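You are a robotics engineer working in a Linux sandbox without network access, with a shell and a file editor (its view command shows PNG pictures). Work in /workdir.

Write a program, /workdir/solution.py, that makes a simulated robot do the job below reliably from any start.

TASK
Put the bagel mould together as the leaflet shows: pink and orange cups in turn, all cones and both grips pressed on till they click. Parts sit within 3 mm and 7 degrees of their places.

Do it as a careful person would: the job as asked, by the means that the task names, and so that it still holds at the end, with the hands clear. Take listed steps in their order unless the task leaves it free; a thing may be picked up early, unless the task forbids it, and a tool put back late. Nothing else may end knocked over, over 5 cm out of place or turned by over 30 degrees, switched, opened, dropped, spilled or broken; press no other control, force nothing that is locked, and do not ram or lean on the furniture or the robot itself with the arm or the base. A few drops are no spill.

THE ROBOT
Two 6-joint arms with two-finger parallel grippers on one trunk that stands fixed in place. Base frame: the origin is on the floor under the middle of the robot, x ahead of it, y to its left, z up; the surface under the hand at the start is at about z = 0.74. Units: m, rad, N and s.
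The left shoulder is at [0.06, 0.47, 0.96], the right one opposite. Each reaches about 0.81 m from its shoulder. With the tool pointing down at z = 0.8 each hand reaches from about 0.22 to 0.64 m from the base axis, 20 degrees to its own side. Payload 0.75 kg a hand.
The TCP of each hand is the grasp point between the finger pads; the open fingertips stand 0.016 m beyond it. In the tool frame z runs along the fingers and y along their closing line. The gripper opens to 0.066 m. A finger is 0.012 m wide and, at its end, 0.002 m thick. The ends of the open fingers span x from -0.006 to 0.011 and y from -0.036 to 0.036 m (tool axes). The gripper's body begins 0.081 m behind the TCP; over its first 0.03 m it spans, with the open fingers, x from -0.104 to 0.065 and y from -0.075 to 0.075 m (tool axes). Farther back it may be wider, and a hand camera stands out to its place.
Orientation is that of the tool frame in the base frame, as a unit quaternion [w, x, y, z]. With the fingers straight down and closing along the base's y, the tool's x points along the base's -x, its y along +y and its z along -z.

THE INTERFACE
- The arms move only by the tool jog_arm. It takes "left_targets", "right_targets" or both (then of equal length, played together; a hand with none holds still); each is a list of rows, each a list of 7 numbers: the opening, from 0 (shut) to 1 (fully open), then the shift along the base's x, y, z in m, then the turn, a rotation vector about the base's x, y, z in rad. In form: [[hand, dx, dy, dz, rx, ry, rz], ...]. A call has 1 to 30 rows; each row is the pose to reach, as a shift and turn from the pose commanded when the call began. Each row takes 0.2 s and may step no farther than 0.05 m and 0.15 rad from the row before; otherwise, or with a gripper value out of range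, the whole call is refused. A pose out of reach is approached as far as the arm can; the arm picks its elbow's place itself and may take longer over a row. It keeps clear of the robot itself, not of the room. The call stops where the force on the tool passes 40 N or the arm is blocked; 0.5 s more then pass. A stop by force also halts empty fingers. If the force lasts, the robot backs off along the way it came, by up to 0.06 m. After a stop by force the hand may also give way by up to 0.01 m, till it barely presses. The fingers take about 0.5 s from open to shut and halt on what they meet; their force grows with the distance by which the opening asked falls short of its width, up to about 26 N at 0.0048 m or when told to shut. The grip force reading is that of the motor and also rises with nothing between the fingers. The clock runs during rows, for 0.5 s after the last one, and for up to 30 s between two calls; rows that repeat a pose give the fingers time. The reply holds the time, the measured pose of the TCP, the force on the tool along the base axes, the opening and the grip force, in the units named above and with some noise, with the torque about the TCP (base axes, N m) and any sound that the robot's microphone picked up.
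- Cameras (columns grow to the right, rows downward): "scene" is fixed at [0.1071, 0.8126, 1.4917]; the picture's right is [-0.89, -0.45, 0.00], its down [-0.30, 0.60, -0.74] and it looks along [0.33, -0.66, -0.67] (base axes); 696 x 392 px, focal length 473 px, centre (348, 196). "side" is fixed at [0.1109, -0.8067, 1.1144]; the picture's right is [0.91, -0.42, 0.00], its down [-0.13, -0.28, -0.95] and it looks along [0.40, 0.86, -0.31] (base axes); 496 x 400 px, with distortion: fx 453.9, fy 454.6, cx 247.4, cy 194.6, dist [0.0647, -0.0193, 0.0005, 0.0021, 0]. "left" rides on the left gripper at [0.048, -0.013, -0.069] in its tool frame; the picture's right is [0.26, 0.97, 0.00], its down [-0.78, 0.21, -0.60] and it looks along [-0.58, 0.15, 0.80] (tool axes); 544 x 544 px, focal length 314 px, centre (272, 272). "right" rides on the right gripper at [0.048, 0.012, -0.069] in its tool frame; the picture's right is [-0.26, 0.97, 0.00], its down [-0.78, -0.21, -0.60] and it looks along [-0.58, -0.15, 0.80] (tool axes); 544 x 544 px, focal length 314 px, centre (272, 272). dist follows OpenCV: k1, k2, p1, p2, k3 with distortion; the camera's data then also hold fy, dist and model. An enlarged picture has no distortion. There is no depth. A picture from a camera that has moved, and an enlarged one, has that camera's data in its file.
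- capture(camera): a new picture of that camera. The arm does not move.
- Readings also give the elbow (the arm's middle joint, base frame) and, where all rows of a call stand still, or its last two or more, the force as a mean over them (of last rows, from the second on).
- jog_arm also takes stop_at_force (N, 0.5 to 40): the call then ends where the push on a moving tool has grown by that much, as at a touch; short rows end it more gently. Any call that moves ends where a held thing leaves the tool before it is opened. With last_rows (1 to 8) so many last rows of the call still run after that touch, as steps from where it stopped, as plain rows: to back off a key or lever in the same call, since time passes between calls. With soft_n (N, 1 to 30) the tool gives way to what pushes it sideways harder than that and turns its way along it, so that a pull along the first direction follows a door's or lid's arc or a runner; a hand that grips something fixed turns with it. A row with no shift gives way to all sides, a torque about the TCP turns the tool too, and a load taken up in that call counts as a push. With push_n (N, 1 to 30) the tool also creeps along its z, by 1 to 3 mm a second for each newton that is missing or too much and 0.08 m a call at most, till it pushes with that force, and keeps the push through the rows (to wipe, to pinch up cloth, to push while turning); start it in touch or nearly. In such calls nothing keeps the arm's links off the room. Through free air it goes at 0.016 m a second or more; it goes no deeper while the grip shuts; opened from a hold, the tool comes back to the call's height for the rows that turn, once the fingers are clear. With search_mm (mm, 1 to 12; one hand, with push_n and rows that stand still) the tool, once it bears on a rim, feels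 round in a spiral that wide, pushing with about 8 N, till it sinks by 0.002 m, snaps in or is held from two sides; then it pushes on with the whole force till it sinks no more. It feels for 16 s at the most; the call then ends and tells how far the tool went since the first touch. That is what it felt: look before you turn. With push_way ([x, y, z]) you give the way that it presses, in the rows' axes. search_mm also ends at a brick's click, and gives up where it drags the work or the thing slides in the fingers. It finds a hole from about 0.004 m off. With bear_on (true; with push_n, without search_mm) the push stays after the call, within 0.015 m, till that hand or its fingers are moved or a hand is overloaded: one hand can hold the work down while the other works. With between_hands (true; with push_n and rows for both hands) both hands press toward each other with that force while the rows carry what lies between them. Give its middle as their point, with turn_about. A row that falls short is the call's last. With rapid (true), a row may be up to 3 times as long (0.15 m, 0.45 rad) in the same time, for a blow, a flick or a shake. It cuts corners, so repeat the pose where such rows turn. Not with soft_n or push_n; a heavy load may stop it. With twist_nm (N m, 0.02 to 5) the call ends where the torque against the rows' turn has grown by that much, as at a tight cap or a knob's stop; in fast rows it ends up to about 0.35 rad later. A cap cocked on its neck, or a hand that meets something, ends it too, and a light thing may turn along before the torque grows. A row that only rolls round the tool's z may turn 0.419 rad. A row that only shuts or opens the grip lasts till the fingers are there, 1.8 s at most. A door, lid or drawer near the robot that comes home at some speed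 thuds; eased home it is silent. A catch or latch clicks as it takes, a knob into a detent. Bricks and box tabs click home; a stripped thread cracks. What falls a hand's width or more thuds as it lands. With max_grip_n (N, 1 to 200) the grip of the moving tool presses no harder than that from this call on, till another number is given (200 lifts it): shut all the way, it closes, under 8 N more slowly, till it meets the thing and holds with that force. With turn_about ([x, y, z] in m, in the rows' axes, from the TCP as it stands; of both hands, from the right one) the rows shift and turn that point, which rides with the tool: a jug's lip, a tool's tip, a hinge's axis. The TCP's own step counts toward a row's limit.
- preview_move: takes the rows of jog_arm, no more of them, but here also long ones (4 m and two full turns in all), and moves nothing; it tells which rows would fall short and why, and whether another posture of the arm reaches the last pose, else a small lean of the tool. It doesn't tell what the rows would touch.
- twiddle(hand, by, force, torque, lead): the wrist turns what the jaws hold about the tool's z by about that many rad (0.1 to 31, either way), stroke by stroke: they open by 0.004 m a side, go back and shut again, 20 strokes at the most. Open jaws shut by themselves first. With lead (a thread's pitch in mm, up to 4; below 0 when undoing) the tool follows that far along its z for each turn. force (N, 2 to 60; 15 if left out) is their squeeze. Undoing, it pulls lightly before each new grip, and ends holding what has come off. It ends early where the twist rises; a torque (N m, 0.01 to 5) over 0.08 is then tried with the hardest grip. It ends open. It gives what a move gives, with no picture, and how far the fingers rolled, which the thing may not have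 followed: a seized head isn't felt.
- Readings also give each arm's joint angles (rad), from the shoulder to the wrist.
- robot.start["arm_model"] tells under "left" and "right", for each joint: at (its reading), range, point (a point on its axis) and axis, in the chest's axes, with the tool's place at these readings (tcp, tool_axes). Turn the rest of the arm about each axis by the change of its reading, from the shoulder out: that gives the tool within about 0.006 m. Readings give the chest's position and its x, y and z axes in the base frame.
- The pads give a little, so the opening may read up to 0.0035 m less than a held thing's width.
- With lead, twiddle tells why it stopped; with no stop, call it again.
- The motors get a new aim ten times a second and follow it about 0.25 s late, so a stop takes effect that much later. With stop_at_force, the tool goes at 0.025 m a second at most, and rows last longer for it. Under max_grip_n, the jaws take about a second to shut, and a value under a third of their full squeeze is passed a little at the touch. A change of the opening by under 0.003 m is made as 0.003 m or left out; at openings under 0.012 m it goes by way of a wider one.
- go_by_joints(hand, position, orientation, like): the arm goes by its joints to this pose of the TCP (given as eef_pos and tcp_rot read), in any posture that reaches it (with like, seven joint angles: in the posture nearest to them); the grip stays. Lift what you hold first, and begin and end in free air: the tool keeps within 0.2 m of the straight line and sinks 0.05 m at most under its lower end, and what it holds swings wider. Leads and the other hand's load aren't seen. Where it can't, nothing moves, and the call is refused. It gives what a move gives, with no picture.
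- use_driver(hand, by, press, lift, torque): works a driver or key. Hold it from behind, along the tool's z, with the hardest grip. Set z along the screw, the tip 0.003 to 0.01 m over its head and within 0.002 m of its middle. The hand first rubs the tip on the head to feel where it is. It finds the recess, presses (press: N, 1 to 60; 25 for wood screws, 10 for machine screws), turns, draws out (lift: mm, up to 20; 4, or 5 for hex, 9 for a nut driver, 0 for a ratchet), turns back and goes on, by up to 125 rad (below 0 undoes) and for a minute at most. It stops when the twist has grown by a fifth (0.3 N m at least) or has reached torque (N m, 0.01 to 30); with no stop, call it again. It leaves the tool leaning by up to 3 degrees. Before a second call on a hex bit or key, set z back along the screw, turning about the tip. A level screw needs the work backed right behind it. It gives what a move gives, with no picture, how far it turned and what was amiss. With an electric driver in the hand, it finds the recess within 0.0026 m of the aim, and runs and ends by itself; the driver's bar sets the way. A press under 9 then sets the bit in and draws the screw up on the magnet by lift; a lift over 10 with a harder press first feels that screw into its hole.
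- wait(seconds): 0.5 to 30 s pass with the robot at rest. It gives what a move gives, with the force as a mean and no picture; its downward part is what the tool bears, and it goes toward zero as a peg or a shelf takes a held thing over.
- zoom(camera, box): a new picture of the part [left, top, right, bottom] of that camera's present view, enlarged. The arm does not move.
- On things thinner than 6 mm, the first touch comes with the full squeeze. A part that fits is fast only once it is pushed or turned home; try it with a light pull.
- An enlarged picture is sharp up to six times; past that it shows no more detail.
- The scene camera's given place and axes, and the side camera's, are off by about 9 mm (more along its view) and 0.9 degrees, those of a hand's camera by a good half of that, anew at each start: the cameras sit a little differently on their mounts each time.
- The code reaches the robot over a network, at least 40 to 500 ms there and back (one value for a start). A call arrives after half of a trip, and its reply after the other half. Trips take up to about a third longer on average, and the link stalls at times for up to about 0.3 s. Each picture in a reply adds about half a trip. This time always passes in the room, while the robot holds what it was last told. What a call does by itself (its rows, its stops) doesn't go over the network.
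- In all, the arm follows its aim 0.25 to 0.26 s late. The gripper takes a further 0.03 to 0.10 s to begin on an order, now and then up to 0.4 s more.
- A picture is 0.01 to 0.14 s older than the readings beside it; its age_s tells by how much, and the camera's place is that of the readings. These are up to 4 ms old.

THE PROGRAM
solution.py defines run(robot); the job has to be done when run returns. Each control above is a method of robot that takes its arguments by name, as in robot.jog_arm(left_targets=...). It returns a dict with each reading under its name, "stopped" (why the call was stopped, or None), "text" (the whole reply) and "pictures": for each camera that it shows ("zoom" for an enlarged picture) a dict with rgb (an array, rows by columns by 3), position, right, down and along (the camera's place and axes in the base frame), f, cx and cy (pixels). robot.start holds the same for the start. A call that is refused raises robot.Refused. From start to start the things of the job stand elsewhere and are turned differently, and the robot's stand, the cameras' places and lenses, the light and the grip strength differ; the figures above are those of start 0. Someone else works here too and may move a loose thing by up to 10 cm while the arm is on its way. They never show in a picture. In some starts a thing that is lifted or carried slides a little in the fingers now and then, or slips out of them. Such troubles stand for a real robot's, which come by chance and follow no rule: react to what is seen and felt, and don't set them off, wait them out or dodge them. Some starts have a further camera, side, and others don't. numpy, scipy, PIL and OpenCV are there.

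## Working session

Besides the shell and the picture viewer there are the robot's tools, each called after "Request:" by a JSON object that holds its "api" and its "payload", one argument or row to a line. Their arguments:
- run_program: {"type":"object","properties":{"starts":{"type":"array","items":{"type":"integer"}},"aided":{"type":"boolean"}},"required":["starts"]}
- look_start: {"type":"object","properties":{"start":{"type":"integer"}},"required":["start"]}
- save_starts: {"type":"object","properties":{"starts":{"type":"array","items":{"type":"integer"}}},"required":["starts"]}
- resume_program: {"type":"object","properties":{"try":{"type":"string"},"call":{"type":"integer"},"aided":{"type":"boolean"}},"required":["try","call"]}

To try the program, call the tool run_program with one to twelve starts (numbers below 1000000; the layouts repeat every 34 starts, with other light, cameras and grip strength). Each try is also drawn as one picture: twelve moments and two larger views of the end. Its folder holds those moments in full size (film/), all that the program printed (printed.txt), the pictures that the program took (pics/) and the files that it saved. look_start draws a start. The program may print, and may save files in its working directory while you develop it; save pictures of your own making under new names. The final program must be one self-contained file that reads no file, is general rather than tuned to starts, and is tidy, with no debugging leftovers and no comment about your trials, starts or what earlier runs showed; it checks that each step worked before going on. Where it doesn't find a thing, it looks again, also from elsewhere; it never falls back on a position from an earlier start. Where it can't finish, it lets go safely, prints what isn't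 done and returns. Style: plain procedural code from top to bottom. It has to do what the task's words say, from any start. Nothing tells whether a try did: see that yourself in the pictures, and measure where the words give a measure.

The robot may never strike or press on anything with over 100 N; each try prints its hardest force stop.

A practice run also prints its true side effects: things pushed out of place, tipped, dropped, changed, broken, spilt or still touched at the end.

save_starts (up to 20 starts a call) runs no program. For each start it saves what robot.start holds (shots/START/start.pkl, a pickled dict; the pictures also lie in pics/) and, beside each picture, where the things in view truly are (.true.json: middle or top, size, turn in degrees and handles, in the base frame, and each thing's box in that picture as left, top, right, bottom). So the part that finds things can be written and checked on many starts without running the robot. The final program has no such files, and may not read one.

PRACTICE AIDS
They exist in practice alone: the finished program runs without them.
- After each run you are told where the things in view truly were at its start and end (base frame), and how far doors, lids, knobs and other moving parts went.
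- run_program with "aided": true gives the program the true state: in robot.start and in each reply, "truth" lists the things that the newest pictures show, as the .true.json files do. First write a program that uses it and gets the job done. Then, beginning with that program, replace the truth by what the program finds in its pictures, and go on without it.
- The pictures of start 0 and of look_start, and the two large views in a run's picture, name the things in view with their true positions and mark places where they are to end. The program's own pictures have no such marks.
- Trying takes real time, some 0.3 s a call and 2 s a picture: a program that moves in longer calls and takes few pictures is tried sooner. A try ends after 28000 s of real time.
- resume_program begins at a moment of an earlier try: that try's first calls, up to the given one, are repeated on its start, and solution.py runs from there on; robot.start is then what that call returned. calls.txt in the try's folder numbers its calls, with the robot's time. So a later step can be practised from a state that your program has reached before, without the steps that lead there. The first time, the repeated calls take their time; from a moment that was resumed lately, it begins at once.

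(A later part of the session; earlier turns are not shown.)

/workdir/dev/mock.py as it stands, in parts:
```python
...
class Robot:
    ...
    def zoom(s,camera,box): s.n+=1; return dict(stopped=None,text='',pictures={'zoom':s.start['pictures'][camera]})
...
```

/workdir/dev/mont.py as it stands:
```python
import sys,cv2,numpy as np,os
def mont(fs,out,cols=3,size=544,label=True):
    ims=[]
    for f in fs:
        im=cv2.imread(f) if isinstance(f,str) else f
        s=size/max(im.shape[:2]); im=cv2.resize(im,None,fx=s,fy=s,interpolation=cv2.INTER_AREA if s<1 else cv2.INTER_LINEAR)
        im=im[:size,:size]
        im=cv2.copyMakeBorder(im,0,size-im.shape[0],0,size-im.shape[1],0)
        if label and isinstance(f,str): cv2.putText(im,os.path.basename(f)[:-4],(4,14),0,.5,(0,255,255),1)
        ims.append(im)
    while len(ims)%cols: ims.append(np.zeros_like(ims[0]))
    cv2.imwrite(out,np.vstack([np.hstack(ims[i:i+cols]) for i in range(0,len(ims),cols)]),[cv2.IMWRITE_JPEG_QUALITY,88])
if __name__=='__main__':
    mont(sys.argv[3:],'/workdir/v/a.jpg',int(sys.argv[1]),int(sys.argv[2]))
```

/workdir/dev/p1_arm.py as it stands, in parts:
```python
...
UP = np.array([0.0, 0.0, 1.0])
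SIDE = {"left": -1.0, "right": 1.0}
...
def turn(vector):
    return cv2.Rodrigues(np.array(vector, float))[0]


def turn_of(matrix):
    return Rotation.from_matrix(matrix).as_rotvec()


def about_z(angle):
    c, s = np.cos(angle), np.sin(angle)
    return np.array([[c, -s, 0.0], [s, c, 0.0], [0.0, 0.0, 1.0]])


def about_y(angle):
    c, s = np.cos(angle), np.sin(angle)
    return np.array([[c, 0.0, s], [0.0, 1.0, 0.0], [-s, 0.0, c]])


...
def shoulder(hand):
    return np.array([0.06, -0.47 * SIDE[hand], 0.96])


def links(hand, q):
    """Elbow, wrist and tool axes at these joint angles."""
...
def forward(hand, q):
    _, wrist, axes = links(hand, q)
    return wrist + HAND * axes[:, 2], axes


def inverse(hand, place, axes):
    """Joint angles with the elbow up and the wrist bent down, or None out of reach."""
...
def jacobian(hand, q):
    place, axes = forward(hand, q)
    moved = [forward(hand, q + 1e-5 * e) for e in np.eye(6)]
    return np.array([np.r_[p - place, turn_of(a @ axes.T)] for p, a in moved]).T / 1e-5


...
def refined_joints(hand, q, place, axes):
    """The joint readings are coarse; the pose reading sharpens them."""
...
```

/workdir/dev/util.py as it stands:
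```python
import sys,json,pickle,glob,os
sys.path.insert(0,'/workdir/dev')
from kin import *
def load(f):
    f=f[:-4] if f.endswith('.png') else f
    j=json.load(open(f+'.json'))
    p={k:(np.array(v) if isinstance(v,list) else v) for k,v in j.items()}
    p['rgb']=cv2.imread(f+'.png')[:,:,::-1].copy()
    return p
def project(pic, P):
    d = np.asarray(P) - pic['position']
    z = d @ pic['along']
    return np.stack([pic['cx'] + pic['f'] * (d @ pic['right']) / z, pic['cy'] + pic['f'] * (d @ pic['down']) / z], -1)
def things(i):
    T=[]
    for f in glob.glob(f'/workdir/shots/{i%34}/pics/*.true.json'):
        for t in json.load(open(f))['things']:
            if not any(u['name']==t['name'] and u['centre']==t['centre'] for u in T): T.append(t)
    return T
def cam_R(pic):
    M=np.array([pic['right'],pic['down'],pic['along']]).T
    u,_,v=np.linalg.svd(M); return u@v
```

Request:
{"api": "run_program", "payload": {
  "starts": [6,12,0,27],
  "aided": true
}}

```text
start 6: the program ran to its end; ended at 143 s after 103 calls; force stops 0; side effects: none; picture: runs/006_start6/film.png
truly, at the start (base frame, m): mould frame middle [0.495, -0.069, 0.753], turned -90.0 degrees; pink ring cup middle [0.323, 0.176, 0.754], turned -25.0 degrees; orange ring cup middle [0.531, 0.184, 0.754], turned 179.0 degrees; pink ring cup middle [0.435, 0.156, 0.754], turned -15.0 degrees; orange ring cup middle [0.324, 0.046, 0.754], turned -158.0 degrees; pink ring cup middle [0.681, 0.268, 0.754], turned 92.0 degrees; orange ring cup middle [0.338, 0.347, 0.754], turned -52.0 degrees; centre cone middle [0.484, -0.494, 0.748], turned -153.0 degrees; centre cone middle [0.63, -0.482, 0.748], turned -97.0 degrees; centre cone middle [0.409, -0.314, 0.748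], turned 18.0 degrees; centre cone middle [0.563, -0.279, 0.748], turned -2.0 degrees; centre cone middle [0.297, -0.1, 0.748], turned -3.0 degrees; centre cone middle [0.326, -0.285, 0.748], turned -107.0 degrees; end grip middle [0.35, -0.172, 0.748], turned -78.0 degrees; end grip middle [0.481, -0.412, 0.748], turned 100.0 degrees
truly, at the end (base frame, m): mould frame middle [0.495, -0.069, 0.753], turned -90.0 degrees; pink ring cup middle [0.323, 0.176, 0.754], turned -25.0 degrees; orange ring cup middle [0.531, 0.184, 0.754], turned 179.0 degrees; pink ring cup middle [0.435, 0.156, 0.754], turned -15.0 degrees; orange ring cup middle [0.324, 0.046, 0.754], turned -158.0 degrees; pink ring cup middle [0.681, 0.268, 0.754], turned 92.0 degrees; orange ring cup middle [0.338, 0.347, 0.754], turned -52.0 degrees; centre cone middle [0.484, -0.494, 0.748], turned -153.0 degrees; centre cone middle [0.63, -0.482, 0.748], turned -97.0 degrees; centre cone middle [0.409, -0.314, 0.748], turned 18.0 degrees; centre cone middle [0.563, -0.279, 0.748], turned -2.0 degrees; centre cone middle [0.297, -0.1, 0.748], turned -3.0 degrees; centre cone middle [0.326, -0.285, 0.748], turned -107.0 degrees; end grip middle [0.35, -0.172, 0.748], turned -78.0 degrees; end grip middle [0.481, -0.412, 0.748], turned 100.0 degrees
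left [ 0.95  0.7   1.05  0.06  1.28 -0.47] [-2.4 -1.  -6.8] [ 2.4  1.8 -4.7] [-2.1 -1.7 -3. ]
left [ 0.85  0.95  0.62 -0.22  1.38 -2.28] [6.7 2.6 5.5] [ -2.9  -1.9 -10.4] [-0.7 -0.9 -0.4]
left [ 0.65  0.72  1.21  0.26  1.23 -1.67] [-1.5  1.2  8.6] [ 0.5 -0.5  6.2] [-0.2  0.8 -1.7]
left [ 1.13  0.74  1.   -0.01  1.3   0.11] [2.8 1.4 0.2] [-1.4 -0.3 -8.1] [ 0.8 -0.5  2.2]
left [ 1.    0.39  1.85 -0.39  0.64  0.94] [1.2 0.7 7. ] [-2.1  0.9  2.4] [2.1 0.2 0.6]
left [ 0.82  0.65  1.14 -0.07  1.16  0.34] [-1.5 -3.6 -4.3] [ 2.2  2.2 -7.6] [-3.6 -3.9 -0.5]
left [ 0.99  0.8   1.04 -0.13  1.22  1.04] [1.1 3.1 9.1] [-0.1 -2.4 -0.5] [ 0.3  3.4 -2.8]
left [ 0.67  0.6   1.41  0.25  0.82 -0.65] [-2.5 -1.1 -4.6] [ 0.2  0.8 -0.5] [ 0.3 -0.3  1.1]
left [ 0.84  0.64  1.23 -0.11  0.81 -2.91] [ 3.  -1.9  5.7] [-2.   2.4 -7.7] [ 0.6 -0.4 -0.2]
left [ 1.1   0.87  0.83 -0.48  1.34 -1.75] [ 0.3 -1.4  8.7] [-0.8  0.6 -6. ] [ 0.7  0.7 -3.8]
right [ 0.79  0.51  1.41 -0.03  1.24 -1.06] [ 1.8 -0.2 -7. ] [-0.6  1.  -5.1] [-0.3 -2.  -0.4]
right [ 0.97  0.39  1.65 -0.57  1.02 -1.58] [1.1 2.  2.6] [0.2 0.1 0.6] [-0.3  0.2 -0. ]
right [ 0.73  0.25  2.08  0.17  0.38 -0.3 ] [-1.6 -1.3  3.3] [0.  0.2 0.8] [-0.6 -1.1 -0.1]
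right [ 1.06  0.52  1.52 -0.25  0.86  0.79] [ 2.3  0.8 -1. ] [-0.9  0.4 -5.3] [ 1.7 -1.2 -0.6]
right [ 1.01  0.8   1.19 -0.51  1.24  1.85] [-0.8 -1.8  4.9] [-2.   2.1 -1.5] [ 1.2 -1.5 -0.1]
right [ 0.93  0.62  1.3  -0.03  1.07  0.2 ] [-1.3  0.6 -9.2] [1.9 1.2 3. ] [-2.7 -1.9 -2.3]
right [0.58 0.71 1.23 0.51 1.3  1.29] [ 0.7  3.6 10.3] [1.8 0.6 0.8] [-0.9 -1.8 -4.8]
right [ 0.75  0.68  1.15 -0.23  0.97 -2.54] [3.9 2.7 2.8] [ -4.   -2.3 -12. ] [-0.  -0.7  2.7]
right [ 0.77  0.57  1.46 -0.09  0.76  0.23] [-3.7  3.2  1.6] [ 3.3 -2.6 -0.5] [-0.9  0.3  0.5]
right [ 1.04  0.55  1.4  -0.08  1.21  1.73] [ 0.6  0.7 10.2] [ 0.2 -0.5 -5.9] [-0.7 -0.  -0.8]
real 153 in calls 152 calls 103 cpu 2

start 12: the program ran to its end; ended at 145 s after 104 calls; force stops 0; side effects: none; picture: runs/006_start12/film.png
truly, at the start (base frame, m): mould frame middle [0.476, 0.068, 0.753], turned 93.0 degrees; pink ring cup middle [0.375, 0.291, 0.754], turned -27.0 degrees; orange ring cup middle [0.609, 0.305, 0.754], turned 12.0 degrees; pink ring cup middle [0.416, 0.433, 0.754], turned -143.0 degrees; orange ring cup middle [0.483, 0.294, 0.754], turned 175.0 degrees; pink ring cup middle [0.715, 0.456, 0.754], turned -161.0 degrees; orange ring cup middle [0.617, 0.405, 0.754], turned 115.0 degrees; centre cone middle [0.306, -0.29, 0.748], turned 39.0 degrees; centre cone middle [0.451, -0.138, 0.748], turned -165.0 degrees; centre cone middle [0.458, -0.256, 0.748], turned 29.0 degrees; centre cone middle [0.474, -0.385, 0.748], turned 116.0 degrees; centre cone middle [0.392, -0.268, 0.748], turned -48.0 degrees; centre cone middle [0.543, -0.238, 0.748], turned -120.0 degrees; end grip middle [0.323, 0.046, 0.748], turned -117.0 degrees; end grip middle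 [0.336, -0.354, 0.748], turned -115.0 degrees
truly, at the end (base frame, m): mould frame middle [0.476, 0.068, 0.753], turned 93.0 degrees; pink ring cup middle [0.375, 0.291, 0.754], turned -27.0 degrees; orange ring cup middle [0.609, 0.305, 0.754], turned 12.0 degrees; pink ring cup middle [0.416, 0.433, 0.754], turned -143.0 degrees; orange ring cup middle [0.483, 0.294, 0.754], turned 175.0 degrees; pink ring cup middle [0.715, 0.456, 0.754], turned -161.0 degrees; orange ring cup middle [0.617, 0.405, 0.754], turned 115.0 degrees; centre cone middle [0.306, -0.29, 0.748], turned 39.0 degrees; centre cone middle [0.451, -0.138, 0.748], turned -165.0 degrees; centre cone middle [0.458, -0.256, 0.748], turned 29.0 degrees; centre cone middle [0.474, -0.385, 0.748], turned 116.0 degrees; centre cone middle [0.392, -0.268, 0.748], turned -48.0 degrees; centre cone middle [0.543, -0.238, 0.748], turned -120.0 degrees; end grip middle [0.323, 0.046, 0.748], turned -117.0 degrees; end grip middle [0.336, -0.354, 0.748], turned -115.0 degrees
left [0.86 0.48 1.46 0.2  1.23 1.37] [-2.3 -0.3 -4.2] [ 0.5  0.8 -4.3] [-1.8 -0.  -2.1]
left [ 0.8   0.3   1.72  0.09  1.02 -0.66] [4.8 0.5 4.2] [-0.3 -1.1  0.5] [0.8 1.1 0.6]
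left [ 0.69  0.48  1.48 -0.22  0.97 -2.36] [-0.1 -1.6  0.4] [-3.3 -0.3 -6.2] [-0.9  0.7 -2.6]
left [ 0.72  0.55  1.3   0.02  1.24 -0.32] [ 0.7 -2.8  9.7] [-0.1  3.  -6.7] [ 0.5 -0.3  0.9]
left [ 0.86  0.85  0.91 -0.16  1.23 -2.31] [ 1.6 -1.1  3. ] [ -1.1   2.8 -10.8] [-3.1 -2.5 -3.2]
left [ 1.16  0.78  0.97 -0.42  1.52  1.9 ] [4.5 1.4 7.1] [ 1.3 -1.3  0.4] [-3.6  0.7 -0.7]
left [ 0.9   1.1   0.55 -0.38  1.4  -1.79] [-25.1  -8.1  18. ] [  1.4   5.8 -11.5] [-2.8 -2.2 -0.4]
left [0.72 0.69 1.17 0.06 0.98 2.96] [ 1.6 -2.1  3.3] [-0.4  0.8 -0.2] [-0.4 -0.9  0.6]
left [0.84 0.93 0.66 0.03 1.49 2.62] [ 1.2 -0.6  8. ] [0.4 0.7 1.4] [ 0.2 -0.  -1.6]
left [ 0.64  0.79  0.95  0.17  1.3  -1.08] [-3.1 -0.6 -8.6] [ 0.4  0.6 -0.1] [-1.1 -0.9  0.1]
right [ 1.02  0.14  1.95  0.02  0.72 -0.06] [ 3.4 -4.7 -7.4] [-0.6  3.4 -1.9] [ 1.4 -2.1  1. ]
right [ 0.94  0.47  1.67  0.34  0.66 -0.75] [-0.5  0.3 -1.4] [-0.7 -0.5 -2.4] [-0.6  1.8 -0.7]
right [ 0.71  0.95  0.84  0.27  1.16 -0.99] [-1.1 -5.3 -0.2] [-1.   2.2 -0.3] [ 0.4  0.7 -3.9]
right [ 1.07  0.97  0.58 -0.11  1.46  0.7 ] [ 3.1 -0.5  2.6] [-2.4  2.4 -8.3] [ 3.  -1.5 -0.5]
right [ 1.08  1.    0.53  0.01  1.46 -0.06] [-3.   2.3  9.7] [ 4.1 -1.1 -2.6] [-2.6  0.4 -6.7]
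right [ 0.81  0.98  0.75  0.32  1.1  -0.82] [-0.9  1.6  3.8] [ 1.  -3.4 -1.5] [-1.5  2.4  5.3]
right [ 1.02  0.76  1.13 -0.14  1.18  1.07] [-0.5 -5.1 -3.2] [-0.4  2.7 -0.1] [ 1.9 -0.7  0.1]
right [ 0.97  0.3   1.85 -0.23  0.71  0.65] [1.1 1.  8.4] [-1.  -0.5  2.9] [-1.  -0.   0.3]
right [ 1.14  0.49  1.43 -0.17  0.93  0.51] [-1.   2.1 -5.9] [ 1.8 -1.2 -4.8] [-2.1  1.  -0.1]
right [ 0.79  0.94  0.67 -0.    1.55 -0.16] [1.3 0.2 6.5] [ 2.  -1.6 -2.8] [-3.   2.9  3. ]
real 154 in calls 154 calls 104 cpu 2

start 0: the program ran to its end; ended at 165 s after 103 calls; force stops 0; side effects: none; picture: runs/006_start0/film.png
truly, at the start (base frame, m): mould frame middle [0.58, 0.071, 0.753], turned -98.0 degrees; pink ring cup middle [0.322, 0.358, 0.754], turned -102.0 degrees; orange ring cup middle [0.727, 0.446, 0.754], turned 180.0 degrees; pink ring cup middle [0.482, 0.409, 0.754], turned 108.0 degrees; orange ring cup middle [0.611, 0.548, 0.754], turned -124.0 degrees; pink ring cup middle [0.43, 0.316, 0.754], turned 93.0 degrees; orange ring cup middle [0.389, 0.161, 0.754], turned -56.0 degrees; centre cone middle [0.594, -0.199, 0.748], turned 176.0 degrees; centre cone middle [0.437, -0.007, 0.748], turned -77.0 degrees; centre cone middle [0.418, -0.389, 0.748], turned -95.0 degrees; centre cone middle [0.564, -0.294, 0.748], turned 112.0 degrees; centre cone middle [0.533, -0.139, 0.748], turned -27.0 degrees; centre cone middle [0.592, -0.13, 0.748], turned -12.0 degrees; end grip middle [0.36, 0.008, 0.748], turned -5.0 degrees; end grip middle [0.703, -0.28, 0.748], turned 70.0 degrees
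truly, at the end (base frame, m): mould frame middle [0.58, 0.071, 0.753], turned -98.0 degrees; pink ring cup middle [0.322, 0.358, 0.754], turned -102.0 degrees; orange ring cup middle [0.727, 0.446, 0.754], turned 180.0 degrees; pink ring cup middle [0.482, 0.409, 0.754], turned 108.0 degrees; orange ring cup middle [0.611, 0.548, 0.754], turned -124.0 degrees; pink ring cup middle [0.43, 0.316, 0.754], turned 93.0 degrees; orange ring cup middle [0.389, 0.161, 0.754], turned -56.0 degrees; centre cone middle [0.594, -0.199, 0.748], turned 176.0 degrees; centre cone middle [0.437, -0.007, 0.748], turned -77.0 degrees; centre cone middle [0.418, -0.389, 0.748], turned -95.0 degrees; centre cone middle [0.564, -0.294, 0.748], turned 112.0 degrees; centre cone middle [0.533, -0.139, 0.748], turned -27.0 degrees; centre cone middle [0.592, -0.13, 0.748], turned -12.0 degrees; end grip middle [0.36, 0.008, 0.748], turned -5.0 degrees; end grip middle [0.703, -0.28, 0.748], turned 70.0 degrees
left [0.71 0.74 1.   0.18 1.46 1.26] [-2.4  3.  -5. ] [ 0.4 -0.2 -4.9] [ 0.6 -0.4 -2.1]
left [ 0.64  0.54  1.32  0.1   1.18 -0.8 ] [1.9 3.3 2.3] [-1.1 -1.9  0.5] [-1.3 -1.1 -0. ]
left [ 0.56  0.79  0.92 -0.17  1.18 -2.55] [0.3 2.3 0.8] [ 0.3 -0.8 -8. ] [ 1.4 -0.   1.4]
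left [ 0.6   0.93  0.6   0.02  1.56 -0.44] [-1.  -3.6  8.7] [ -1.8   2.1 -12.7] [ 2.7 -3.6  4.7]
left [ 0.34  0.75  1.15  0.24  1.33 -1.96] [-1.7  2.8  4.2] [-1.4  2.6 -1.3] [-0.8 -2.5  4.9]
left [ 0.8   0.79  0.94 -0.16  1.35  1.2 ] [3.  2.  0.6] [-2.7 -1.2 -9.2] [2.5 0.9 1.5]
left [ 0.84  0.48  1.46  0.02  1.1  -0.19] [-1.4 -1.5  5.7] [2.  2.4 0.4] [-2.4 -1.8  0.7]
left [ 0.59  0.28  2.03 -0.19  0.47  0.4 ] [1.3 1.3 4.3] [-0.8 -1.1  0.9] [-1.2  0.8 -0.2]
left [ 0.91  0.71  1.17 -0.58  1.3  -1.41] [ 2.4 -0.  -3.6] [ 0.3 -0.5 -6.1] [-2.4  0.8 -0.7]
left [0.67 0.66 1.24 0.12 0.74 2.91] [ 1.7 -0.3 -2.9] [-0.2 -0.4 -1. ] [-0.3 -0.7  0.8]
right [ 0.79  0.5   1.53 -0.14  0.81  0.39] [ 1.5 -5.7 -9.1] [-1.8  2.7 -4.9] [ 1.7 -2.8 -1.8]
right [ 0.96  0.69  1.08 -0.09  1.06  0.29] [-1.5  4.2  3.4] [ 3.4 -2.4 -2.2] [-3.7  1.1 -4.1]
right [ 0.83  0.69  1.32  0.04  0.7  -0.08] [-0.3 -2.2  0.2] [1.6 0.2 2. ] [-0.3 -0.2  1.9]
right [ 0.59  0.58  1.39  0.31  0.9  -0.86] [-0.3  2.7 -2.7] [ 0.  -2.2 -0.5] [-1.2  3.1  4.6]
right [ 0.85  0.84  1.    0.    0.97 -0.  ] [ 1.5 -3.8  1.2] [-0.1  1.6  0.1] [-0.7 -1.4 -4.1]
right [ 0.87  0.9   0.8  -0.37  0.9  -2.48] [3.2 3.2 2. ] [ -1.9  -1.5 -11.8] [ 0.5 -1.9 -4.1]
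right [ 0.63  0.76  0.95  0.3   1.28 -1.16] [-2.6  1.9  5.4] [2.1 0.8 4.4] [ 1.  -1.8  1.9]
right [ 0.58  0.47  1.55  0.5   0.85 -1.13] [-1.2  2.2  3.1] [ 0.  -0.9  1.9] [-1.2  2.3  4.3]
right [ 0.94  0.75  1.09 -0.13  1.21  0.98] [ 1.8 -3.8 -1.7] [-2.5 -0.5 -9.8] [2.  0.  1.4]
right [ 0.74  0.98  0.75  0.11  1.   -0.27] [0.6 1.8 5.4] [ -2.8  -3.1 -14. ] [0.4 2.8 1.6]
real 171 in calls 170 calls 103 cpu 2

start 27: the program ran to its end; ended at 149 s after 103 calls; force stops 0; side effects: none; picture: runs/006_start27/film.png
truly, at the start (base frame, m): mould frame middle [0.521, -0.057, 0.753], turned -92.0 degrees; pink ring cup middle [0.334, 0.052, 0.754], turned 77.0 degrees; orange ring cup middle [0.553, 0.399, 0.754], turned 163.0 degrees; pink ring cup middle [0.483, 0.285, 0.754], turned -103.0 degrees; orange ring cup middle [0.558, 0.167, 0.754], turned -112.0 degrees; pink ring cup middle [0.405, 0.418, 0.754], turned 137.0 degrees; orange ring cup middle [0.347, 0.2, 0.754], turned -24.0 degrees; centre cone middle [0.272, -0.249, 0.748], turned 76.0 degrees; centre cone middle [0.372, -0.484, 0.748], turned 160.0 degrees; centre cone middle [0.491, -0.31, 0.748], turned -90.0 degrees; centre cone middle [0.335, -0.196, 0.748], turned -132.0 degrees; centre cone middle [0.381, -0.018, 0.748], turned 22.0 degrees; centre cone middle [0.356, -0.256, 0.748], turned 153.0 degrees; end grip middle [0.372, -0.411, 0.748], turned -128.0 degrees; end grip middle [0.455, -0.426, 0.748], turned 153.0 degrees
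truly, at the end (base frame, m): mould frame middle [0.521, -0.057, 0.753], turned -92.0 degrees; pink ring cup middle [0.334, 0.052, 0.754], turned 77.0 degrees; orange ring cup middle [0.553, 0.399, 0.754], turned 163.0 degrees; pink ring cup middle [0.483, 0.285, 0.754], turned -103.0 degrees; orange ring cup middle [0.558, 0.167, 0.754], turned -112.0 degrees; pink ring cup middle [0.405, 0.418, 0.754], turned 137.0 degrees; orange ring cup middle [0.347, 0.2, 0.754], turned -24.0 degrees; centre cone middle [0.272, -0.249, 0.748], turned 76.0 degrees; centre cone middle [0.372, -0.484, 0.748], turned 160.0 degrees; centre cone middle [0.491, -0.31, 0.748], turned -90.0 degrees; centre cone middle [0.335, -0.196, 0.748], turned -132.0 degrees; centre cone middle [0.381, -0.018, 0.748], turned 22.0 degrees; centre cone middle [0.356, -0.256, 0.748], turned 153.0 degrees; end grip middle [0.372, -0.411, 0.748], turned -128.0 degrees; end grip middle [0.455, -0.426, 0.748], turned 153.0 degrees
left [ 0.9   0.72  1.    0.07  1.3  -0.53] [-2.2  1.8 -4.4] [2.5 0.4 2.9] [ 0.1 -0.8 -3.5]
left [ 0.6   0.77  1.11  0.26  1.28 -1.7 ] [-1.1 -1.2 -0.7] [1.7 1.7 0.1] [-1.5 -1.2 -0.9]
left [ 1.08  0.75  0.99 -0.01  1.31  0.06] [2.5 0.2 7.8] [ -2.9   1.8 -15.4] [2.7 1.7 0.2]
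left [ 0.93  0.4   1.83 -0.36  0.63  0.85] [-1.6 -0.1  7.9] [ 0.3 -2.5  3.9] [ 0.1  2.6 -0.7]
left [ 0.77  0.69  1.07 -0.06  1.18  0.29] [-1.  -2.2 -3.6] [ 1.8  0.  -4.3] [-0.7 -2.1 -4.4]
left [ 0.94  0.83  1.   -0.13  1.23  0.98] [-1.   2.5  8.3] [-0.8 -0.6  0.2] [ 0.5  1.7 -0.4]
left [ 1.18  0.98  0.54 -0.15  1.37  0.53] [ 1.8 -3.  -2. ] [ -0.6   1.4 -10.4] [ 0.2  0.1 -1. ]
left [ 0.62  0.65  1.33  0.26  0.87 -0.7 ] [-4.3  0.   6.4] [1.2 1.8 1.8] [-0.4 -2.7  2.4]
left [ 1.05  0.88  0.81 -0.48  1.32 -1.8 ] [2.6 1.9 2.4] [-0.9 -0.4 -7.8] [-0.6  0.  -5.7]
left [ 0.72  0.85  0.86  0.09  1.32 -0.7 ] [-1.2  0.2 11.1] [ 2.2 -0.2 -6.3] [-1.4 -1.4 -0.8]
right [ 0.99  0.89  1.01 -0.5   1.3   1.78] [-0.5 -1.2 -7.8] [ -1.2  -1.2 -10.6] [ 0.7 -0.4  2.6]
right [ 0.91  0.72  1.13 -0.03  1.15  0.17] [ 0.5  2.2 -3.5] [ 1.3 -0.3  2.2] [-2.8  1.6 -0.3]
right [0.57 0.82 1.02 0.5  1.39 1.33] [ 2.  -0.2  7.8] [-0.1 -0.1 -7.1] [ 0.9 -0.8 -0.7]
right [ 0.73  0.79  0.94 -0.21  1.07 -2.59] [ 3.   3.9 12.8] [ -3.9  -2.4 -16.2] [ 2.   0.4 -0.2]
right [ 0.75  0.65  1.31 -0.07  0.82  0.19] [-4.1  1.1  3.1] [ 1.5 -1.7 -0.2] [ 0.1 -1.   0.3]
right [ 1.01  0.63  1.25 -0.08  1.26  1.69] [-1.2  1.6  6.1] [ 2.5 -2.1 -3.1] [-1.9  1.  -1.1]
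right [ 0.39  0.25  1.93  0.43  0.76 -1.18] [3.1 2.  9.1] [-0.9 -1.  -0.2] [0.6 0.6 1.5]
right [0.72 0.74 1.06 0.06 1.36 1.16] [-0.4 -3.3 -4.2] [-0.7  1.5 -7.1] [-0.5 -1.8 -1.5]
right [ 0.98  0.86  1.   -0.55  1.41 -1.27] [1.4 2.4 9.1] [-0.6 -0.9 -7.7] [-0.8  0.3 -0.6]
right [ 0.99  0.58  1.46 -0.36  0.77  0.83] [-0.4  0.3  1.5] [ 0.8 -1.7 -0.2] [0.4 0.  0.9]
real 157 in calls 157 calls 103 cpu 2
```

```bash
cd /workdir; ls runs
```

```text
003_start0
004_start0
005_start12
005_start24
005_start6
006_start0
006_start12
006_start27
006_start6
```

```bash
cd /workdir; cat > dev/an1.py <<'E'
import sys,pickle; sys.path.insert(0,'/workdir/dev')
from p1_arm import *
import kin
np.set_printoptions(linewidth=220,suppress=True)
def chain(h,q):
    s=SIDE[h]; A=about_z(s*q[0]); B=A@about_y(q[1]+q[2]); C=B@about_z(s*q[3]); E,W,R=links(h,q); S=shoulder(h)
    return [S,S,E,W,W,W],[s*UP,A[:,1],A[:,1],s*B[:,2],C[:,1],s*R[:,2]],R
def torques(h,q):
    P,A,R=chain(h,q); S,_,E,W=P[:4]
    ms=[(.8,S+.7*(E-S),1),(.32,E+.35*(W-E),2),(.41,E+.85*(W-E),3),(.115,W+.045*R[:,2],4),(.6,W+R@[-.025,0,.11],5)]
    return np.array([sum(np.cross(c-P[j],[0,0,-9.81*m])@A[j] for m,c,k in ms if k>=j) for j in range(6)])
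def series(run,st,h):
    L=pickle.load(open(f'/workdir/runs/{run}_start{st}/log.pkl','rb')); s=pickle.load(open(f'/workdir/shots/{st%34}/start.pkl','rb'))
    q=np.delete(s[h+'_joint angles'],2); p,R=forward(h,q); out=[]
    for name,kw,r in L:
        if name=='jog_arm' and h+'_targets' in kw:
            row=np.array(kw[h+'_targets'][-1]); p=p+row[1:4]; R=turn(row[4:])@R
            q=np.delete(np.array(r[h+'_joint angles']),2); w,x,y,z=r[h+'_tcp_rot']
            q=refined_joints(h,q,np.array(r[h+'_eef_pos']),Rotation.from_quat([x,y,z,w]).as_matrix())
            tau=jacobian(h,q).T@np.r_[r[h+'_force'],r[h+'_wrist_torque']]
            out.append((len(kw[h+'_targets']),q,inverse(h,p,R),tau,torques(h,q),r['time_s']))
    return out
if __name__=='__main__':
    o=series('006',6,'left')
    for a,b in zip(o[4:],o[5:]):
        print(f'{b[0]:2d}','dcmd',((b[2]-a[2])*1000).round().astype(int),'dq',((b[1]-a[1])*1000).round().astype(int),'lag',((b[2]-b[1])*1000).round().astype(int),'tau',b[3].round(2),'g',b[4][1:].round(2))
E
timeout 100 python3 dev/an1.py
```

```text
 1 dcmd [0 0 0 0 0 0] dq [ 0 -1  1  0 -2  0] lag [ 15 -14   8 -19 -21  18] tau [ 0.31 -0.03 -1.67  0.18 -0.99  0.02] g [ 4.93  3.38 -0.01  0.14  0.  ]
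15 dcmd [ 904  668 -837   59   56 -526] dq [ 911  643 -813   61   45 -517] lag [  8  11 -17 -21  -9   9] tau [-0.07  1.06  1.96 -0.11  1.22 -0.01] g [ 8.34  3.61 -0.12  0.21  0.  ]
 2 dcmd [  2 -40  -7 -39   7  18] dq [  2   2 -12 -35  11  13] lag [  8 -31 -12 -26 -14  13] tau [ 0.4   1.53  0.79  0.15 -0.05  0.02] g [ 8.35  3.61 -0.09  0.21 -0.  ]
 1 dcmd [  0 -12  22  36 -15 -10] dq [ 2 -7  8 26 -9  0] lag [  7 -36   2 -16 -19   3] tau [-0.38 -0.73 -2.15 -0.1  -1.54 -0.03] g [ 8.33  3.62 -0.11  0.21  0.  ]
16 dcmd [ -133   332  -553  -237   190 -1868] dq [ -126   373  -703  -251   283 -1877] lag [  -1  -77  152   -2 -113   12] tau [-0.22  0.48  1.09  0.03  1.38 -0.01] g [9.19 3.43 0.02 0.01 0.  ]
 2 dcmd [  32 -115  205  -49 -149   66] dq [  30 -106  269  -47 -177   61] lag [  1 -86  89  -4 -84  18] tau [ 0.68 -0.98 -2.35  0.06 -2.28  0.  ] g [9.02 3.49 0.05 0.03 0.  ]
 1 dcmd [-14 -18   2  22  -1   4] dq [-10 -24  13  18 -10  11] lag [ -3 -80  78  -1 -75  11] tau [ 0.29 -1.1  -2.29 -0.06 -2.09  0.02] g [ 8.98  3.51  0.03  0.04 -0.  ]
11 dcmd [-179 -208  521  429  -87  646] dq [-184 -241  573  432 -115  651] lag [  2 -46  25  -3 -47   6] tau [-0.31 -0.22 -1.81  0.05 -1.39 -0.01] g [ 7.99  3.27 -0.28 -0.02  0.  ]
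 2 dcmd [-13  43  15  42 -30 -55] dq [-11   2   9  35 -23 -39] lag [  0  -5  31   4 -54 -10] tau [-0.06 -0.4  -0.19  0.02  0.11  0.02] g [ 7.99  3.26 -0.29 -0.02 -0.  ]
 1 dcmd [-2 11  2  5 -5 -7] dq [ -4  10  12  11 -14 -15] lag [  3  -4  21  -2 -44  -3] tau [ 0.19  0.21  0.73 -0.08  0.49  0.  ] g [ 7.99  3.23 -0.3  -0.03 -0.  ]
12 dcmd [ 498   86 -344 -332  208 1806] dq [ 491   63 -290 -310  157 1786] lag [ 10  19 -33 -24   7  17] tau [0.09 0.81 2.1  0.08 1.58 0.02] g [ 8.6   3.61  0.04  0.19 -0.  ]
 2 dcmd [-12 -69  86  47 -84  10] dq [ -5 -24  73  38 -82  13] lag [  4 -25 -20 -15   5  13] tau [ 0.09  0.46 -0.77  0.01 -0.94 -0.01] g [8.51 3.61 0.02 0.21 0.  ]
 2 dcmd [  9 -11 -22 -29  19 -17] dq [  5  -7 -21 -25  24 -10] lag [  7 -29 -21 -19   0   7] tau [-0.13  0.29 -0.64 -0.02 -0.76  0.03] g [ 8.5   3.63  0.03  0.21 -0.  ]
 9 dcmd [-133 -363  888 -390 -670  870] dq [-130 -378  879 -391 -681  854] lag [  4 -14 -12 -17  10  23] tau [ 0.3  -0.12 -1.58 -0.06 -0.82  0.02] g [ 6.28  3.05  0.2   0.23 -0.  ]
 2 dcmd [ -4  49 -24  51  11 -31] dq [ -1   9  -4  33   7 -15] lag [  1  26 -32   1  14   7] tau [-0.66  0.14  1.38 -0.02  0.81  0.01] g [6.31 3.03 0.19 0.23 0.  ]
 1 dcmd [ -3   9  -5 -21 -16  -9] dq [ -5  10  -8  -9  -5 -13] lag [  3  25 -29 -12   3  10] tau [-0.43 -0.14  0.9   0.03  0.66  0.02] g [ 6.36  3.03  0.19  0.23 -0.  ]
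 5 dcmd [-181  268 -719  344  530 -593] dq [-181  278 -723  343  522 -593] lag [  3  15 -25 -11  11  10] tau [-0.08  0.43  1.87 -0.01  1.36 -0.  ] g [8.22 3.64 0.08 0.27 0.  ]
 2 dcmd [  0 -46  29 -41 -14  -1] dq [ -3   2   8 -27  -2  -7] lag [  7 -33  -4 -25  -1  16] tau [ 0.43  0.31 -1.2   0.14 -1.17  0.02] g [ 8.21  3.63  0.09  0.26 -0.  ]
 1 dcmd [ 12 -15   3  25  -1  15] dq [ 11 -13   0  12   2  17] lag [  8 -35  -1 -12  -4  14] tau [-0.06 -0.69 -1.91 -0.12 -1.26 -0.01] g [8.18 3.65 0.09 0.27 0.  ]
 5 dcmd [ 170  188 -120  -98   92  682] dq [ 175  130  -84 -107   70  694] lag [  2  23 -38  -2  18   2] tau [-0.23  0.74  1.81  0.12  1.21  0.03] g [ 8.48  3.47  0.23  0.12 -0.  ]
 2 dcmd [-17  19  -8  61 -22 -21] dq [-12  21 -10  58 -21 -16] lag [ -3  21 -35   1  17  -3] tau [-0.32 -0.17  0.28 -0.13  0.4  -0.01] g [8.54 3.47 0.19 0.13 0.  ]
 2 dcmd [ 11 -33  18 -37  18   9] dq [  3   0   9 -29  12   0] lag [  5 -12 -26  -7  24   5] tau [-0.   -0.68 -1.29 -0.06 -0.94 -0.  ] g [ 8.52  3.45  0.21  0.12 -0.  ]
12 dcmd [ -332  -201   353   415  -396 -1690] dq [ -333  -177   322   428  -347 -1697] lag [  5 -36   4 -20 -25  13] tau [-0.42  0.35 -1.43 -0.04 -1.09 -0.02] g [ 7.89  3.46 -0.2   0.28  0.01]
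 2 dcmd [ 17 -25  33 -60 -54  19] dq [ 10 -26  36 -47 -57   3] lag [ 12 -35   2 -32 -22  29] tau [-0.16 -0.13 -1.98  0.11 -1.25 -0.01] g [ 7.79  3.47 -0.17  0.31 -0.  ]
 2 dcmd [ -9  32 -17  29  12   8] dq [-5  0 -3 23  4  8] lag [  8  -3 -12 -26 -14  28] tau [ 0.52  0.76  1.53 -0.03  0.78 -0.01] g [ 7.79  3.48 -0.18  0.31  0.  ]
23 dcmd [  149    72  -243  -284    65 -2370] dq [  160    72  -268  -334    94 -2315] lag [ -4  -3  13  24 -43 -26] tau [-0.36  0.24  1.17 -0.04  0.88  0.04] g [8.12 3.51 0.02 0.15 0.  ]
 2 dcmd [   9  -66  112  -35 -111   63] dq [   8  -26  102  -33 -102   50] lag [ -3 -43  23  21 -52 -14] tau [ 0.07 -0.35 -1.92 -0.06 -1.24 -0.02] g [7.96 3.46 0.03 0.17 0.  ]
 2 dcmd [  1  -7 -22  -3  -8   8] dq [ 0 -6 -8 -2 -7  5] lag [ -2 -44  10  20 -53 -11] tau [-0.17  1.42  1.06 -0.01  0.37  0.  ] g [ 7.96  3.49  0.03  0.18 -0.  ]
10 dcmd [ 285  262 -405 -453  564 1208] dq [ 280  233 -432 -417  561 1169] lag [  3 -15  36 -16 -50  28] tau [-1.03  1.06  1.93  0.13  1.53 -0.04] g [8.77 3.49 0.22 0.03 0.  ]
 2 dcmd [-22 -38  43  63 -41 -15] dq [-18   2  27  58 -30  -7] lag [ -1 -54  52 -12 -61  19] tau [ 1.24 -0.89 -2.2  -0.02 -1.84  0.04] g [8.77 3.48 0.18 0.03 0.  ]
 1 dcmd [ 12  -9   2 -37  -1   9] dq [  6  -5  12 -31  -9   6] lag [  4 -58  42 -18 -54  22] tau [-0.07  1.03  0.27  0.15 -0.36 -0.  ] g [8.75 3.48 0.2  0.03 0.  ]
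26 dcmd [-1017  -758   933   471     8  1856] dq [-1019  -797   966   467   -33  1861] lag [  6 -18   9 -13 -12  17] tau [-0.23 -0.08 -1.58 -0.17 -1.06 -0.01] g [ 5.04  3.42  0.03  0.12 -0.  ]
```

```bash
cd /workdir; cat > dev/an2.py <<'E'
from an1 import *
def raw(run,st,h):
    L=pickle.load(open(f'/workdir/runs/{run}_start{st}/log.pkl','rb')); s=pickle.load(open(f'/workdir/shots/{st%34}/start.pkl','rb'))
    q=np.delete(s[h+'_joint angles'],2); p,R=forward(h,q); out=[]
    for name,kw,r in L:
        if name=='jog_arm' and h+'_targets' in kw:
            row=np.array(kw[h+'_targets'][-1]); p=p+row[1:4]; R=turn(row[4:])@R; q0=q
            q=np.delete(np.array(r[h+'_joint angles']),2); w,x,y,z=r[h+'_tcp_rot']
            q=refined_joints(h,q,np.array(r[h+'_eef_pos']),Rotation.from_quat([x,y,z,w]).as_matrix())
            a,A=forward(h,q); J=jacobian(h,q)
            out.append(dict(n=len(kw[h+'_targets']),q=q,dq=q-q0,p=p,R=R,a=a,A=A,J=J,g=torques(h,q),F=np.r_[r[h+'_force'],r[h+'_wrist_torque']],txt=[k for k in r if 'reach' in k]))
    return out
if __name__=='__main__':
  for st in (6,12,0,27):
    for h in SIDE:
        o=raw('006',st,h); o=o[:1]+o[6:]
        def lag(x,d):
            return np.linalg.solve(d['J'],np.r_[d['p']+x[:3]-d['a'],turn_of(d['R']@turn(x[3:6])@d['A'].T)])
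        def res(x):
            return np.concatenate([((lag(x,d)-x[6:12]*d['g']-x[12:18]*np.sign(d['dq']))*(abs(d['dq'])>.004))*1000/np.array([1,2,3,2,3,2]) for d in o]+[x[6:12]*10])
        s=least_squares(res,np.zeros(18),loss='cauchy',f_scale=2); x=s.x
        print(st,h,'p0',(x[:3]*1000).round(1),'r0',(x[3:6]*1000).round(),'sag',(x[6:12]*1000).round(1),'band',(x[12:]*1000).round(1),'rms',(s.fun[:-6].reshape(-1,6).std(0)*[1,2,3,2,3,2]).round(1))
        if st==6 and h=='left':
            for d in o: print('  ',d['n'],'q',d['q'].round(2),'dq',(d['dq']*1000).round().astype(int),'lag',((lag(x,d)-x[6:12]*d['g'])*1000).round().astype(int),'dp',((d['p']+x[:3]-d['a'])*1000).round(1),d['txt'])
E
cd dev; timeout 200 python3 an2.py
```

```text
6 left p0 [-0.1  0.5  8.2] r0 [ 17. -12.  -1.] sag [-0.  -3.2 -2.2 -8.  -3.2 -5. ] band [ 2.1 22.2  8.1  3.1  3.9  3.5] rms [1.5 3.9 5.9 3.2 4.  3.4]
   13 q [0.04 0.07 1.86 0.02 1.23 0.03] dq [-1013  -192   667    20  -469 -1019] lag [  3 -20  14  -2 -14   3] dp [ 1.  -0.9 10.8] []
   15 q [ 0.95  0.71  1.05  0.08  1.27 -0.48] dq [ 911  643 -813   61   45 -517] lag [  0  27 -17   0   7  -4] dp [ 2.7 -4.1  7.6] []
   2 q [ 0.95  0.71  1.04  0.05  1.28 -0.47] dq [  2   2 -12 -35  11  13] lag [  0 -17 -10  -4   2   0] dp [ 4.4 -5.2 30. ] []
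   1 q [ 0.95  0.7   1.05  0.07  1.27 -0.47] dq [ 2 -7  8 26 -9  0] lag [ -1 -21   4   5  -3 -10] dp [ 2.3 -4.  28.3] []
   16 q [ 0.83  1.07  0.34 -0.18  1.56 -2.35] dq [ -126   373  -703  -251   283 -1877] lag [ 0 23 -8 -4  4 -4] dp [ 1.9 -0.9  9.3] []
   2 q [ 0.86  0.97  0.61 -0.23  1.38 -2.29] dq [  30 -106  269  -47 -177   61] lag [  2 -37  29  -3 -17   8] dp [ 2.1 -3.6 34.6] []
   1 q [ 0.85  0.94  0.63 -0.21  1.37 -2.28] dq [-10 -24  13  18 -10  11] lag [ -2 -30  16   0  -6   2] dp [ 3.4 -1.7 34.2] []
   11 q [ 0.66  0.7   1.2   0.22  1.26 -1.62] dq [-184 -241  573  432 -115  651] lag [ -3 -21   5   4  -1   4] dp [ 5.1 -3.2 25.2] []
   2 q [ 0.65  0.71  1.21  0.26  1.23 -1.66] dq [-11   2   9  35 -23 -39] lag [ -5  21   9   9  -7 -10] dp [ 1.8 -0.5  2.4] []
   1 q [ 0.65  0.72  1.22  0.27  1.22 -1.68] dq [ -4  10  12  11 -14 -15] lag [-2 22  0  3  2 -3] dp [ 1.9 -1.3  4.2] []
   12 q [ 1.14  0.78  0.93 -0.04  1.38  0.11] dq [ 491   63 -290 -310  157 1786] lag [  5  26 -14  -7   4   8] dp [ 0.9 -4.8  7.5] []
   2 q [ 1.13  0.75  1.   -0.    1.29  0.12] dq [ -5 -24  73  38 -82  13] lag [ -2 -20   2   2   0   3] dp [ 3.  -4.4 28.7] []
   2 q [ 1.14  0.75  0.98 -0.03  1.32  0.11] dq [  5  -7 -21 -25  24 -10] lag [  1 -24   0  -1  -4  -3] dp [ 2.4 -5.8 31.4] []
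   9 q [ 1.01  0.37  1.86 -0.42  0.64  0.97] dq [-130 -378  879 -391 -681  854] lag [  1 -20   8  -7   1  10] dp [ 2.8 -3.1 18.5] []
   2 q [ 1.01  0.38  1.86 -0.39  0.64  0.95] dq [ -1   9  -4  33   7 -15] lag [ -3  21 -12  11   5  -6] dp [ 3.5 -4.7  4.9] []
   1 q [ 1.    0.39  1.85 -0.39  0.64  0.94] dq [ -5  10  -8  -9  -5 -13] lag [-1 20 -9 -1 -7 -3] dp [ 4.  -6.   5.4] []
   5 q [ 0.82  0.67  1.13 -0.05  1.16  0.35] dq [-181  278 -723  343  522 -593] lag [-2 20 -5  4  4 -1] dp [ 2.4 -1.8  7.5] []
   2 q [ 0.82  0.67  1.13 -0.08  1.16  0.34] dq [ -3   2   8 -27  -2  -7] lag [  1 -29  18  -9  -9   4] dp [ 2.7 -1.4 28.4] []
   1 q [ 0.83  0.66  1.13 -0.06  1.16  0.36] dq [ 11 -13   0  12   2  17] lag [  2 -32  21   4 -12   3] dp [ 0.3 -3.1 28.6] []
   5 q [ 1.    0.79  1.05 -0.17  1.23  1.05] dq [ 175  130  -84 -107   70  694] lag [ 2 22 -4 -2  0  2] dp [ 1.8 -3.3  6.7] []
   2 q [ 0.99  0.81  1.04 -0.11  1.21  1.03] dq [-12  21 -10  58 -21 -16] lag [-3 20  0  1 -2 -3] dp [ 3.4 -1.9  6.7] []
   2 q [ 1.    0.81  1.05 -0.14  1.22  1.03] dq [  3   0   9 -29  12   0] lag [  5 -14  10  -6   5   6] dp [ 1.2 -3.6 23. ] []
   12 q [ 0.66  0.63  1.37  0.28  0.87 -0.66] dq [ -333  -177   322   428  -347 -1697] lag [ -3 -25  10   5  -6  -9] dp [ 5.5 -2.8 27.6] []
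   2 q [ 0.67  0.6   1.41  0.24  0.82 -0.66] dq [ 10 -26  36 -47 -57   3] lag [  3 -24   7  -4  -2   3] dp [ 3.7 -4.3 27.4] []
   2 q [ 0.67  0.6   1.4   0.26  0.82 -0.65] dq [-5  0 -3 23  4  8] lag [-1  9 -8  0  6  5] dp [ 4.5 -3.4 14. ] []
   23 q [ 0.83  0.67  1.14 -0.07  0.92 -2.97] dq [  160    72  -268  -334    94 -2315] lag [  2  23 -10   3   3  -9] dp [ 1.6 -4.2  8.4] []
   2 q [ 0.84  0.65  1.24 -0.11  0.81 -2.92] dq [   8  -26  102  -33 -102   50] lag [  3 -22   6   1  -7   4] dp [ 2.  -5.  29.6] []
   2 q [ 0.84  0.64  1.23 -0.11  0.81 -2.91] dq [ 0 -6 -8 -2 -7  5] lag [  3 -24  -7   0  -7   7] dp [ 4.  -7.7 35.9] []
   10 q [ 1.12  0.87  0.8  -0.52  1.37 -1.74] dq [ 280  233 -432 -417  561 1169] lag [  1  26 -12   0   5   2] dp [ 1.5 -3.   7.8] []
   2 q [ 1.1   0.88  0.83 -0.47  1.34 -1.75] dq [-18   2  27  58 -30  -7] lag [ -3 -17  10   3  -7  -3] dp [ 3.1 -2.7 25.8] []
   1 q [ 1.1   0.87  0.84 -0.5   1.33 -1.74] dq [  6  -5  12 -31  -9   6] lag [  2 -22   3  -2  -2  -2] dp [ 1.7 -4.8 31.3] []
   26 q [ 0.08  0.07  1.8  -0.03  1.3   0.12] dq [-1019  -797   966   467   -33  1861] lag [ -3 -19   9   3  -1   2] dp [-0.3  0.7 12.1] []
6 right p0 [0.9 0.1 7. ] r0 [-18. -16.   3.] sag [ -0.   -2.9  -2.8 -12.8 -10.7 104.1] band [ 3.  23.6  8.6  3.6  2.9  4. ] rms [1.4 2.5 4.1 2.8 3.4 3.4]
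12 left p0 [-0.1 -0.8  8.8] r0 [ 15. -17.   1.] sag [  -0.    -3.5   -2.8   -9.6    7.2 -105.9] band [ 2.9 23.6  9.8  3.1  5.6  3.7] rms [ 17.1  79.8 142.9  19.2  59.7 283.3]
12 right p0 [ 1.1  0.6 10.1] r0 [-22. -15.   0.] sag [  0.   -3.   -3.  -14.3  -7.8 -55.8] band [ 3.3 24.6  8.9  3.5  5.1  3.1] rms [ 1.4  8.4 18.4  2.7  9.5  4.2]
0 left p0 [-0.1 -0.1  6.5] r0 [ 18. -11.   1.] sag [ -0.   -2.8  -3.3  -8.3  -9.  -34.4] band [ 3.1 23.7 10.4  3.4  3.8  3.5] rms [1.1 4.4 6.9 3.5 3.9 3.4]
0 right p0 [ 0.2 -0.6 11.4] r0 [-19. -16.   2.] sag [ -0.   -3.6  -2.2 -10.8   2.7 -63.7] band [ 3.  25.3  7.7  3.9  3.6  3.6] rms [1.2 2.4 4.8 2.5 3.2 3.5]
27 left p0 [ 1.  -1.1  9.2] r0 [ 17. -12.   0.] sag [ -0.   -2.6  -3.7  -0.6   5.4 -94.6] band [ 2.7 22.9  9.3  2.5  5.7  3.6] rms [1.7 5.2 6.2 3.2 5.4 3.1]
27 right p0 [-0.4 -0.6  7.2] r0 [-16. -10.   1.] sag [  0.   -3.2  -2.8 -10.   -0.7 -94.9] band [ 2.3 24.2 11.   3.7  4.4  3.4] rms [1.4 3.8 3.7 2.7 2.8 3.9]
```

```bash
cd /workdir; python3 - <<'E'
import sys; sys.path.insert(0,'dev')
from util import *
from mont import mont
fs=sorted(glob.glob('runs/006_start0/pics/*zoom.png')); print(fs)
L=pickle.load(open('runs/006_start0/log.pkl','rb'))
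print([(e[2].get('left_finger_gap'),e[2].get('right_finger_gap')) for e in L[:20] if e[0]=='jog_arm'])
ims=[]
for f in fs[4:8]+fs[:1]+fs[3:4]:
    p=load(f); print(p['f'],p['cx'],p['cy'])
    ims.append((255*(p['rgb'][:,:,::-1]/255.)**.6).astype(np.uint8))
mont(ims,'v/a.jpg',3,544)
E
```

```text
['runs/006_start0/pics/003_zoom.png', 'runs/006_start0/pics/006_zoom.png', 'runs/006_start0/pics/008_zoom.png', 'runs/006_start0/pics/010_zoom.png', 'runs/006_start0/pics/015_zoom.png', 'runs/006_start0/pics/018_zoom.png', 'runs/006_start0/pics/020_zoom.png', 'runs/006_start0/pics/022_zoom.png']
[(0.0659, 0.0659), (0.0659, 0.0659), (0.044, 0.0659), (0.0219, 0.0659), (0.0119, 0.0659), (0.0659, 0.0659), (0.0659, 0.0659), (0.0659, 0.0659), (0.0659, 0.044), (0.0659, 0.0219), (0.0659, 0.0119), (0.0659, 0.0659)]
561.8 272.0 289.9
561.8 272.0 289.9
561.8 272.0 289.9
561.8 272.0 289.9
561.8 272.0 289.9
561.8 272.0 289.9
```

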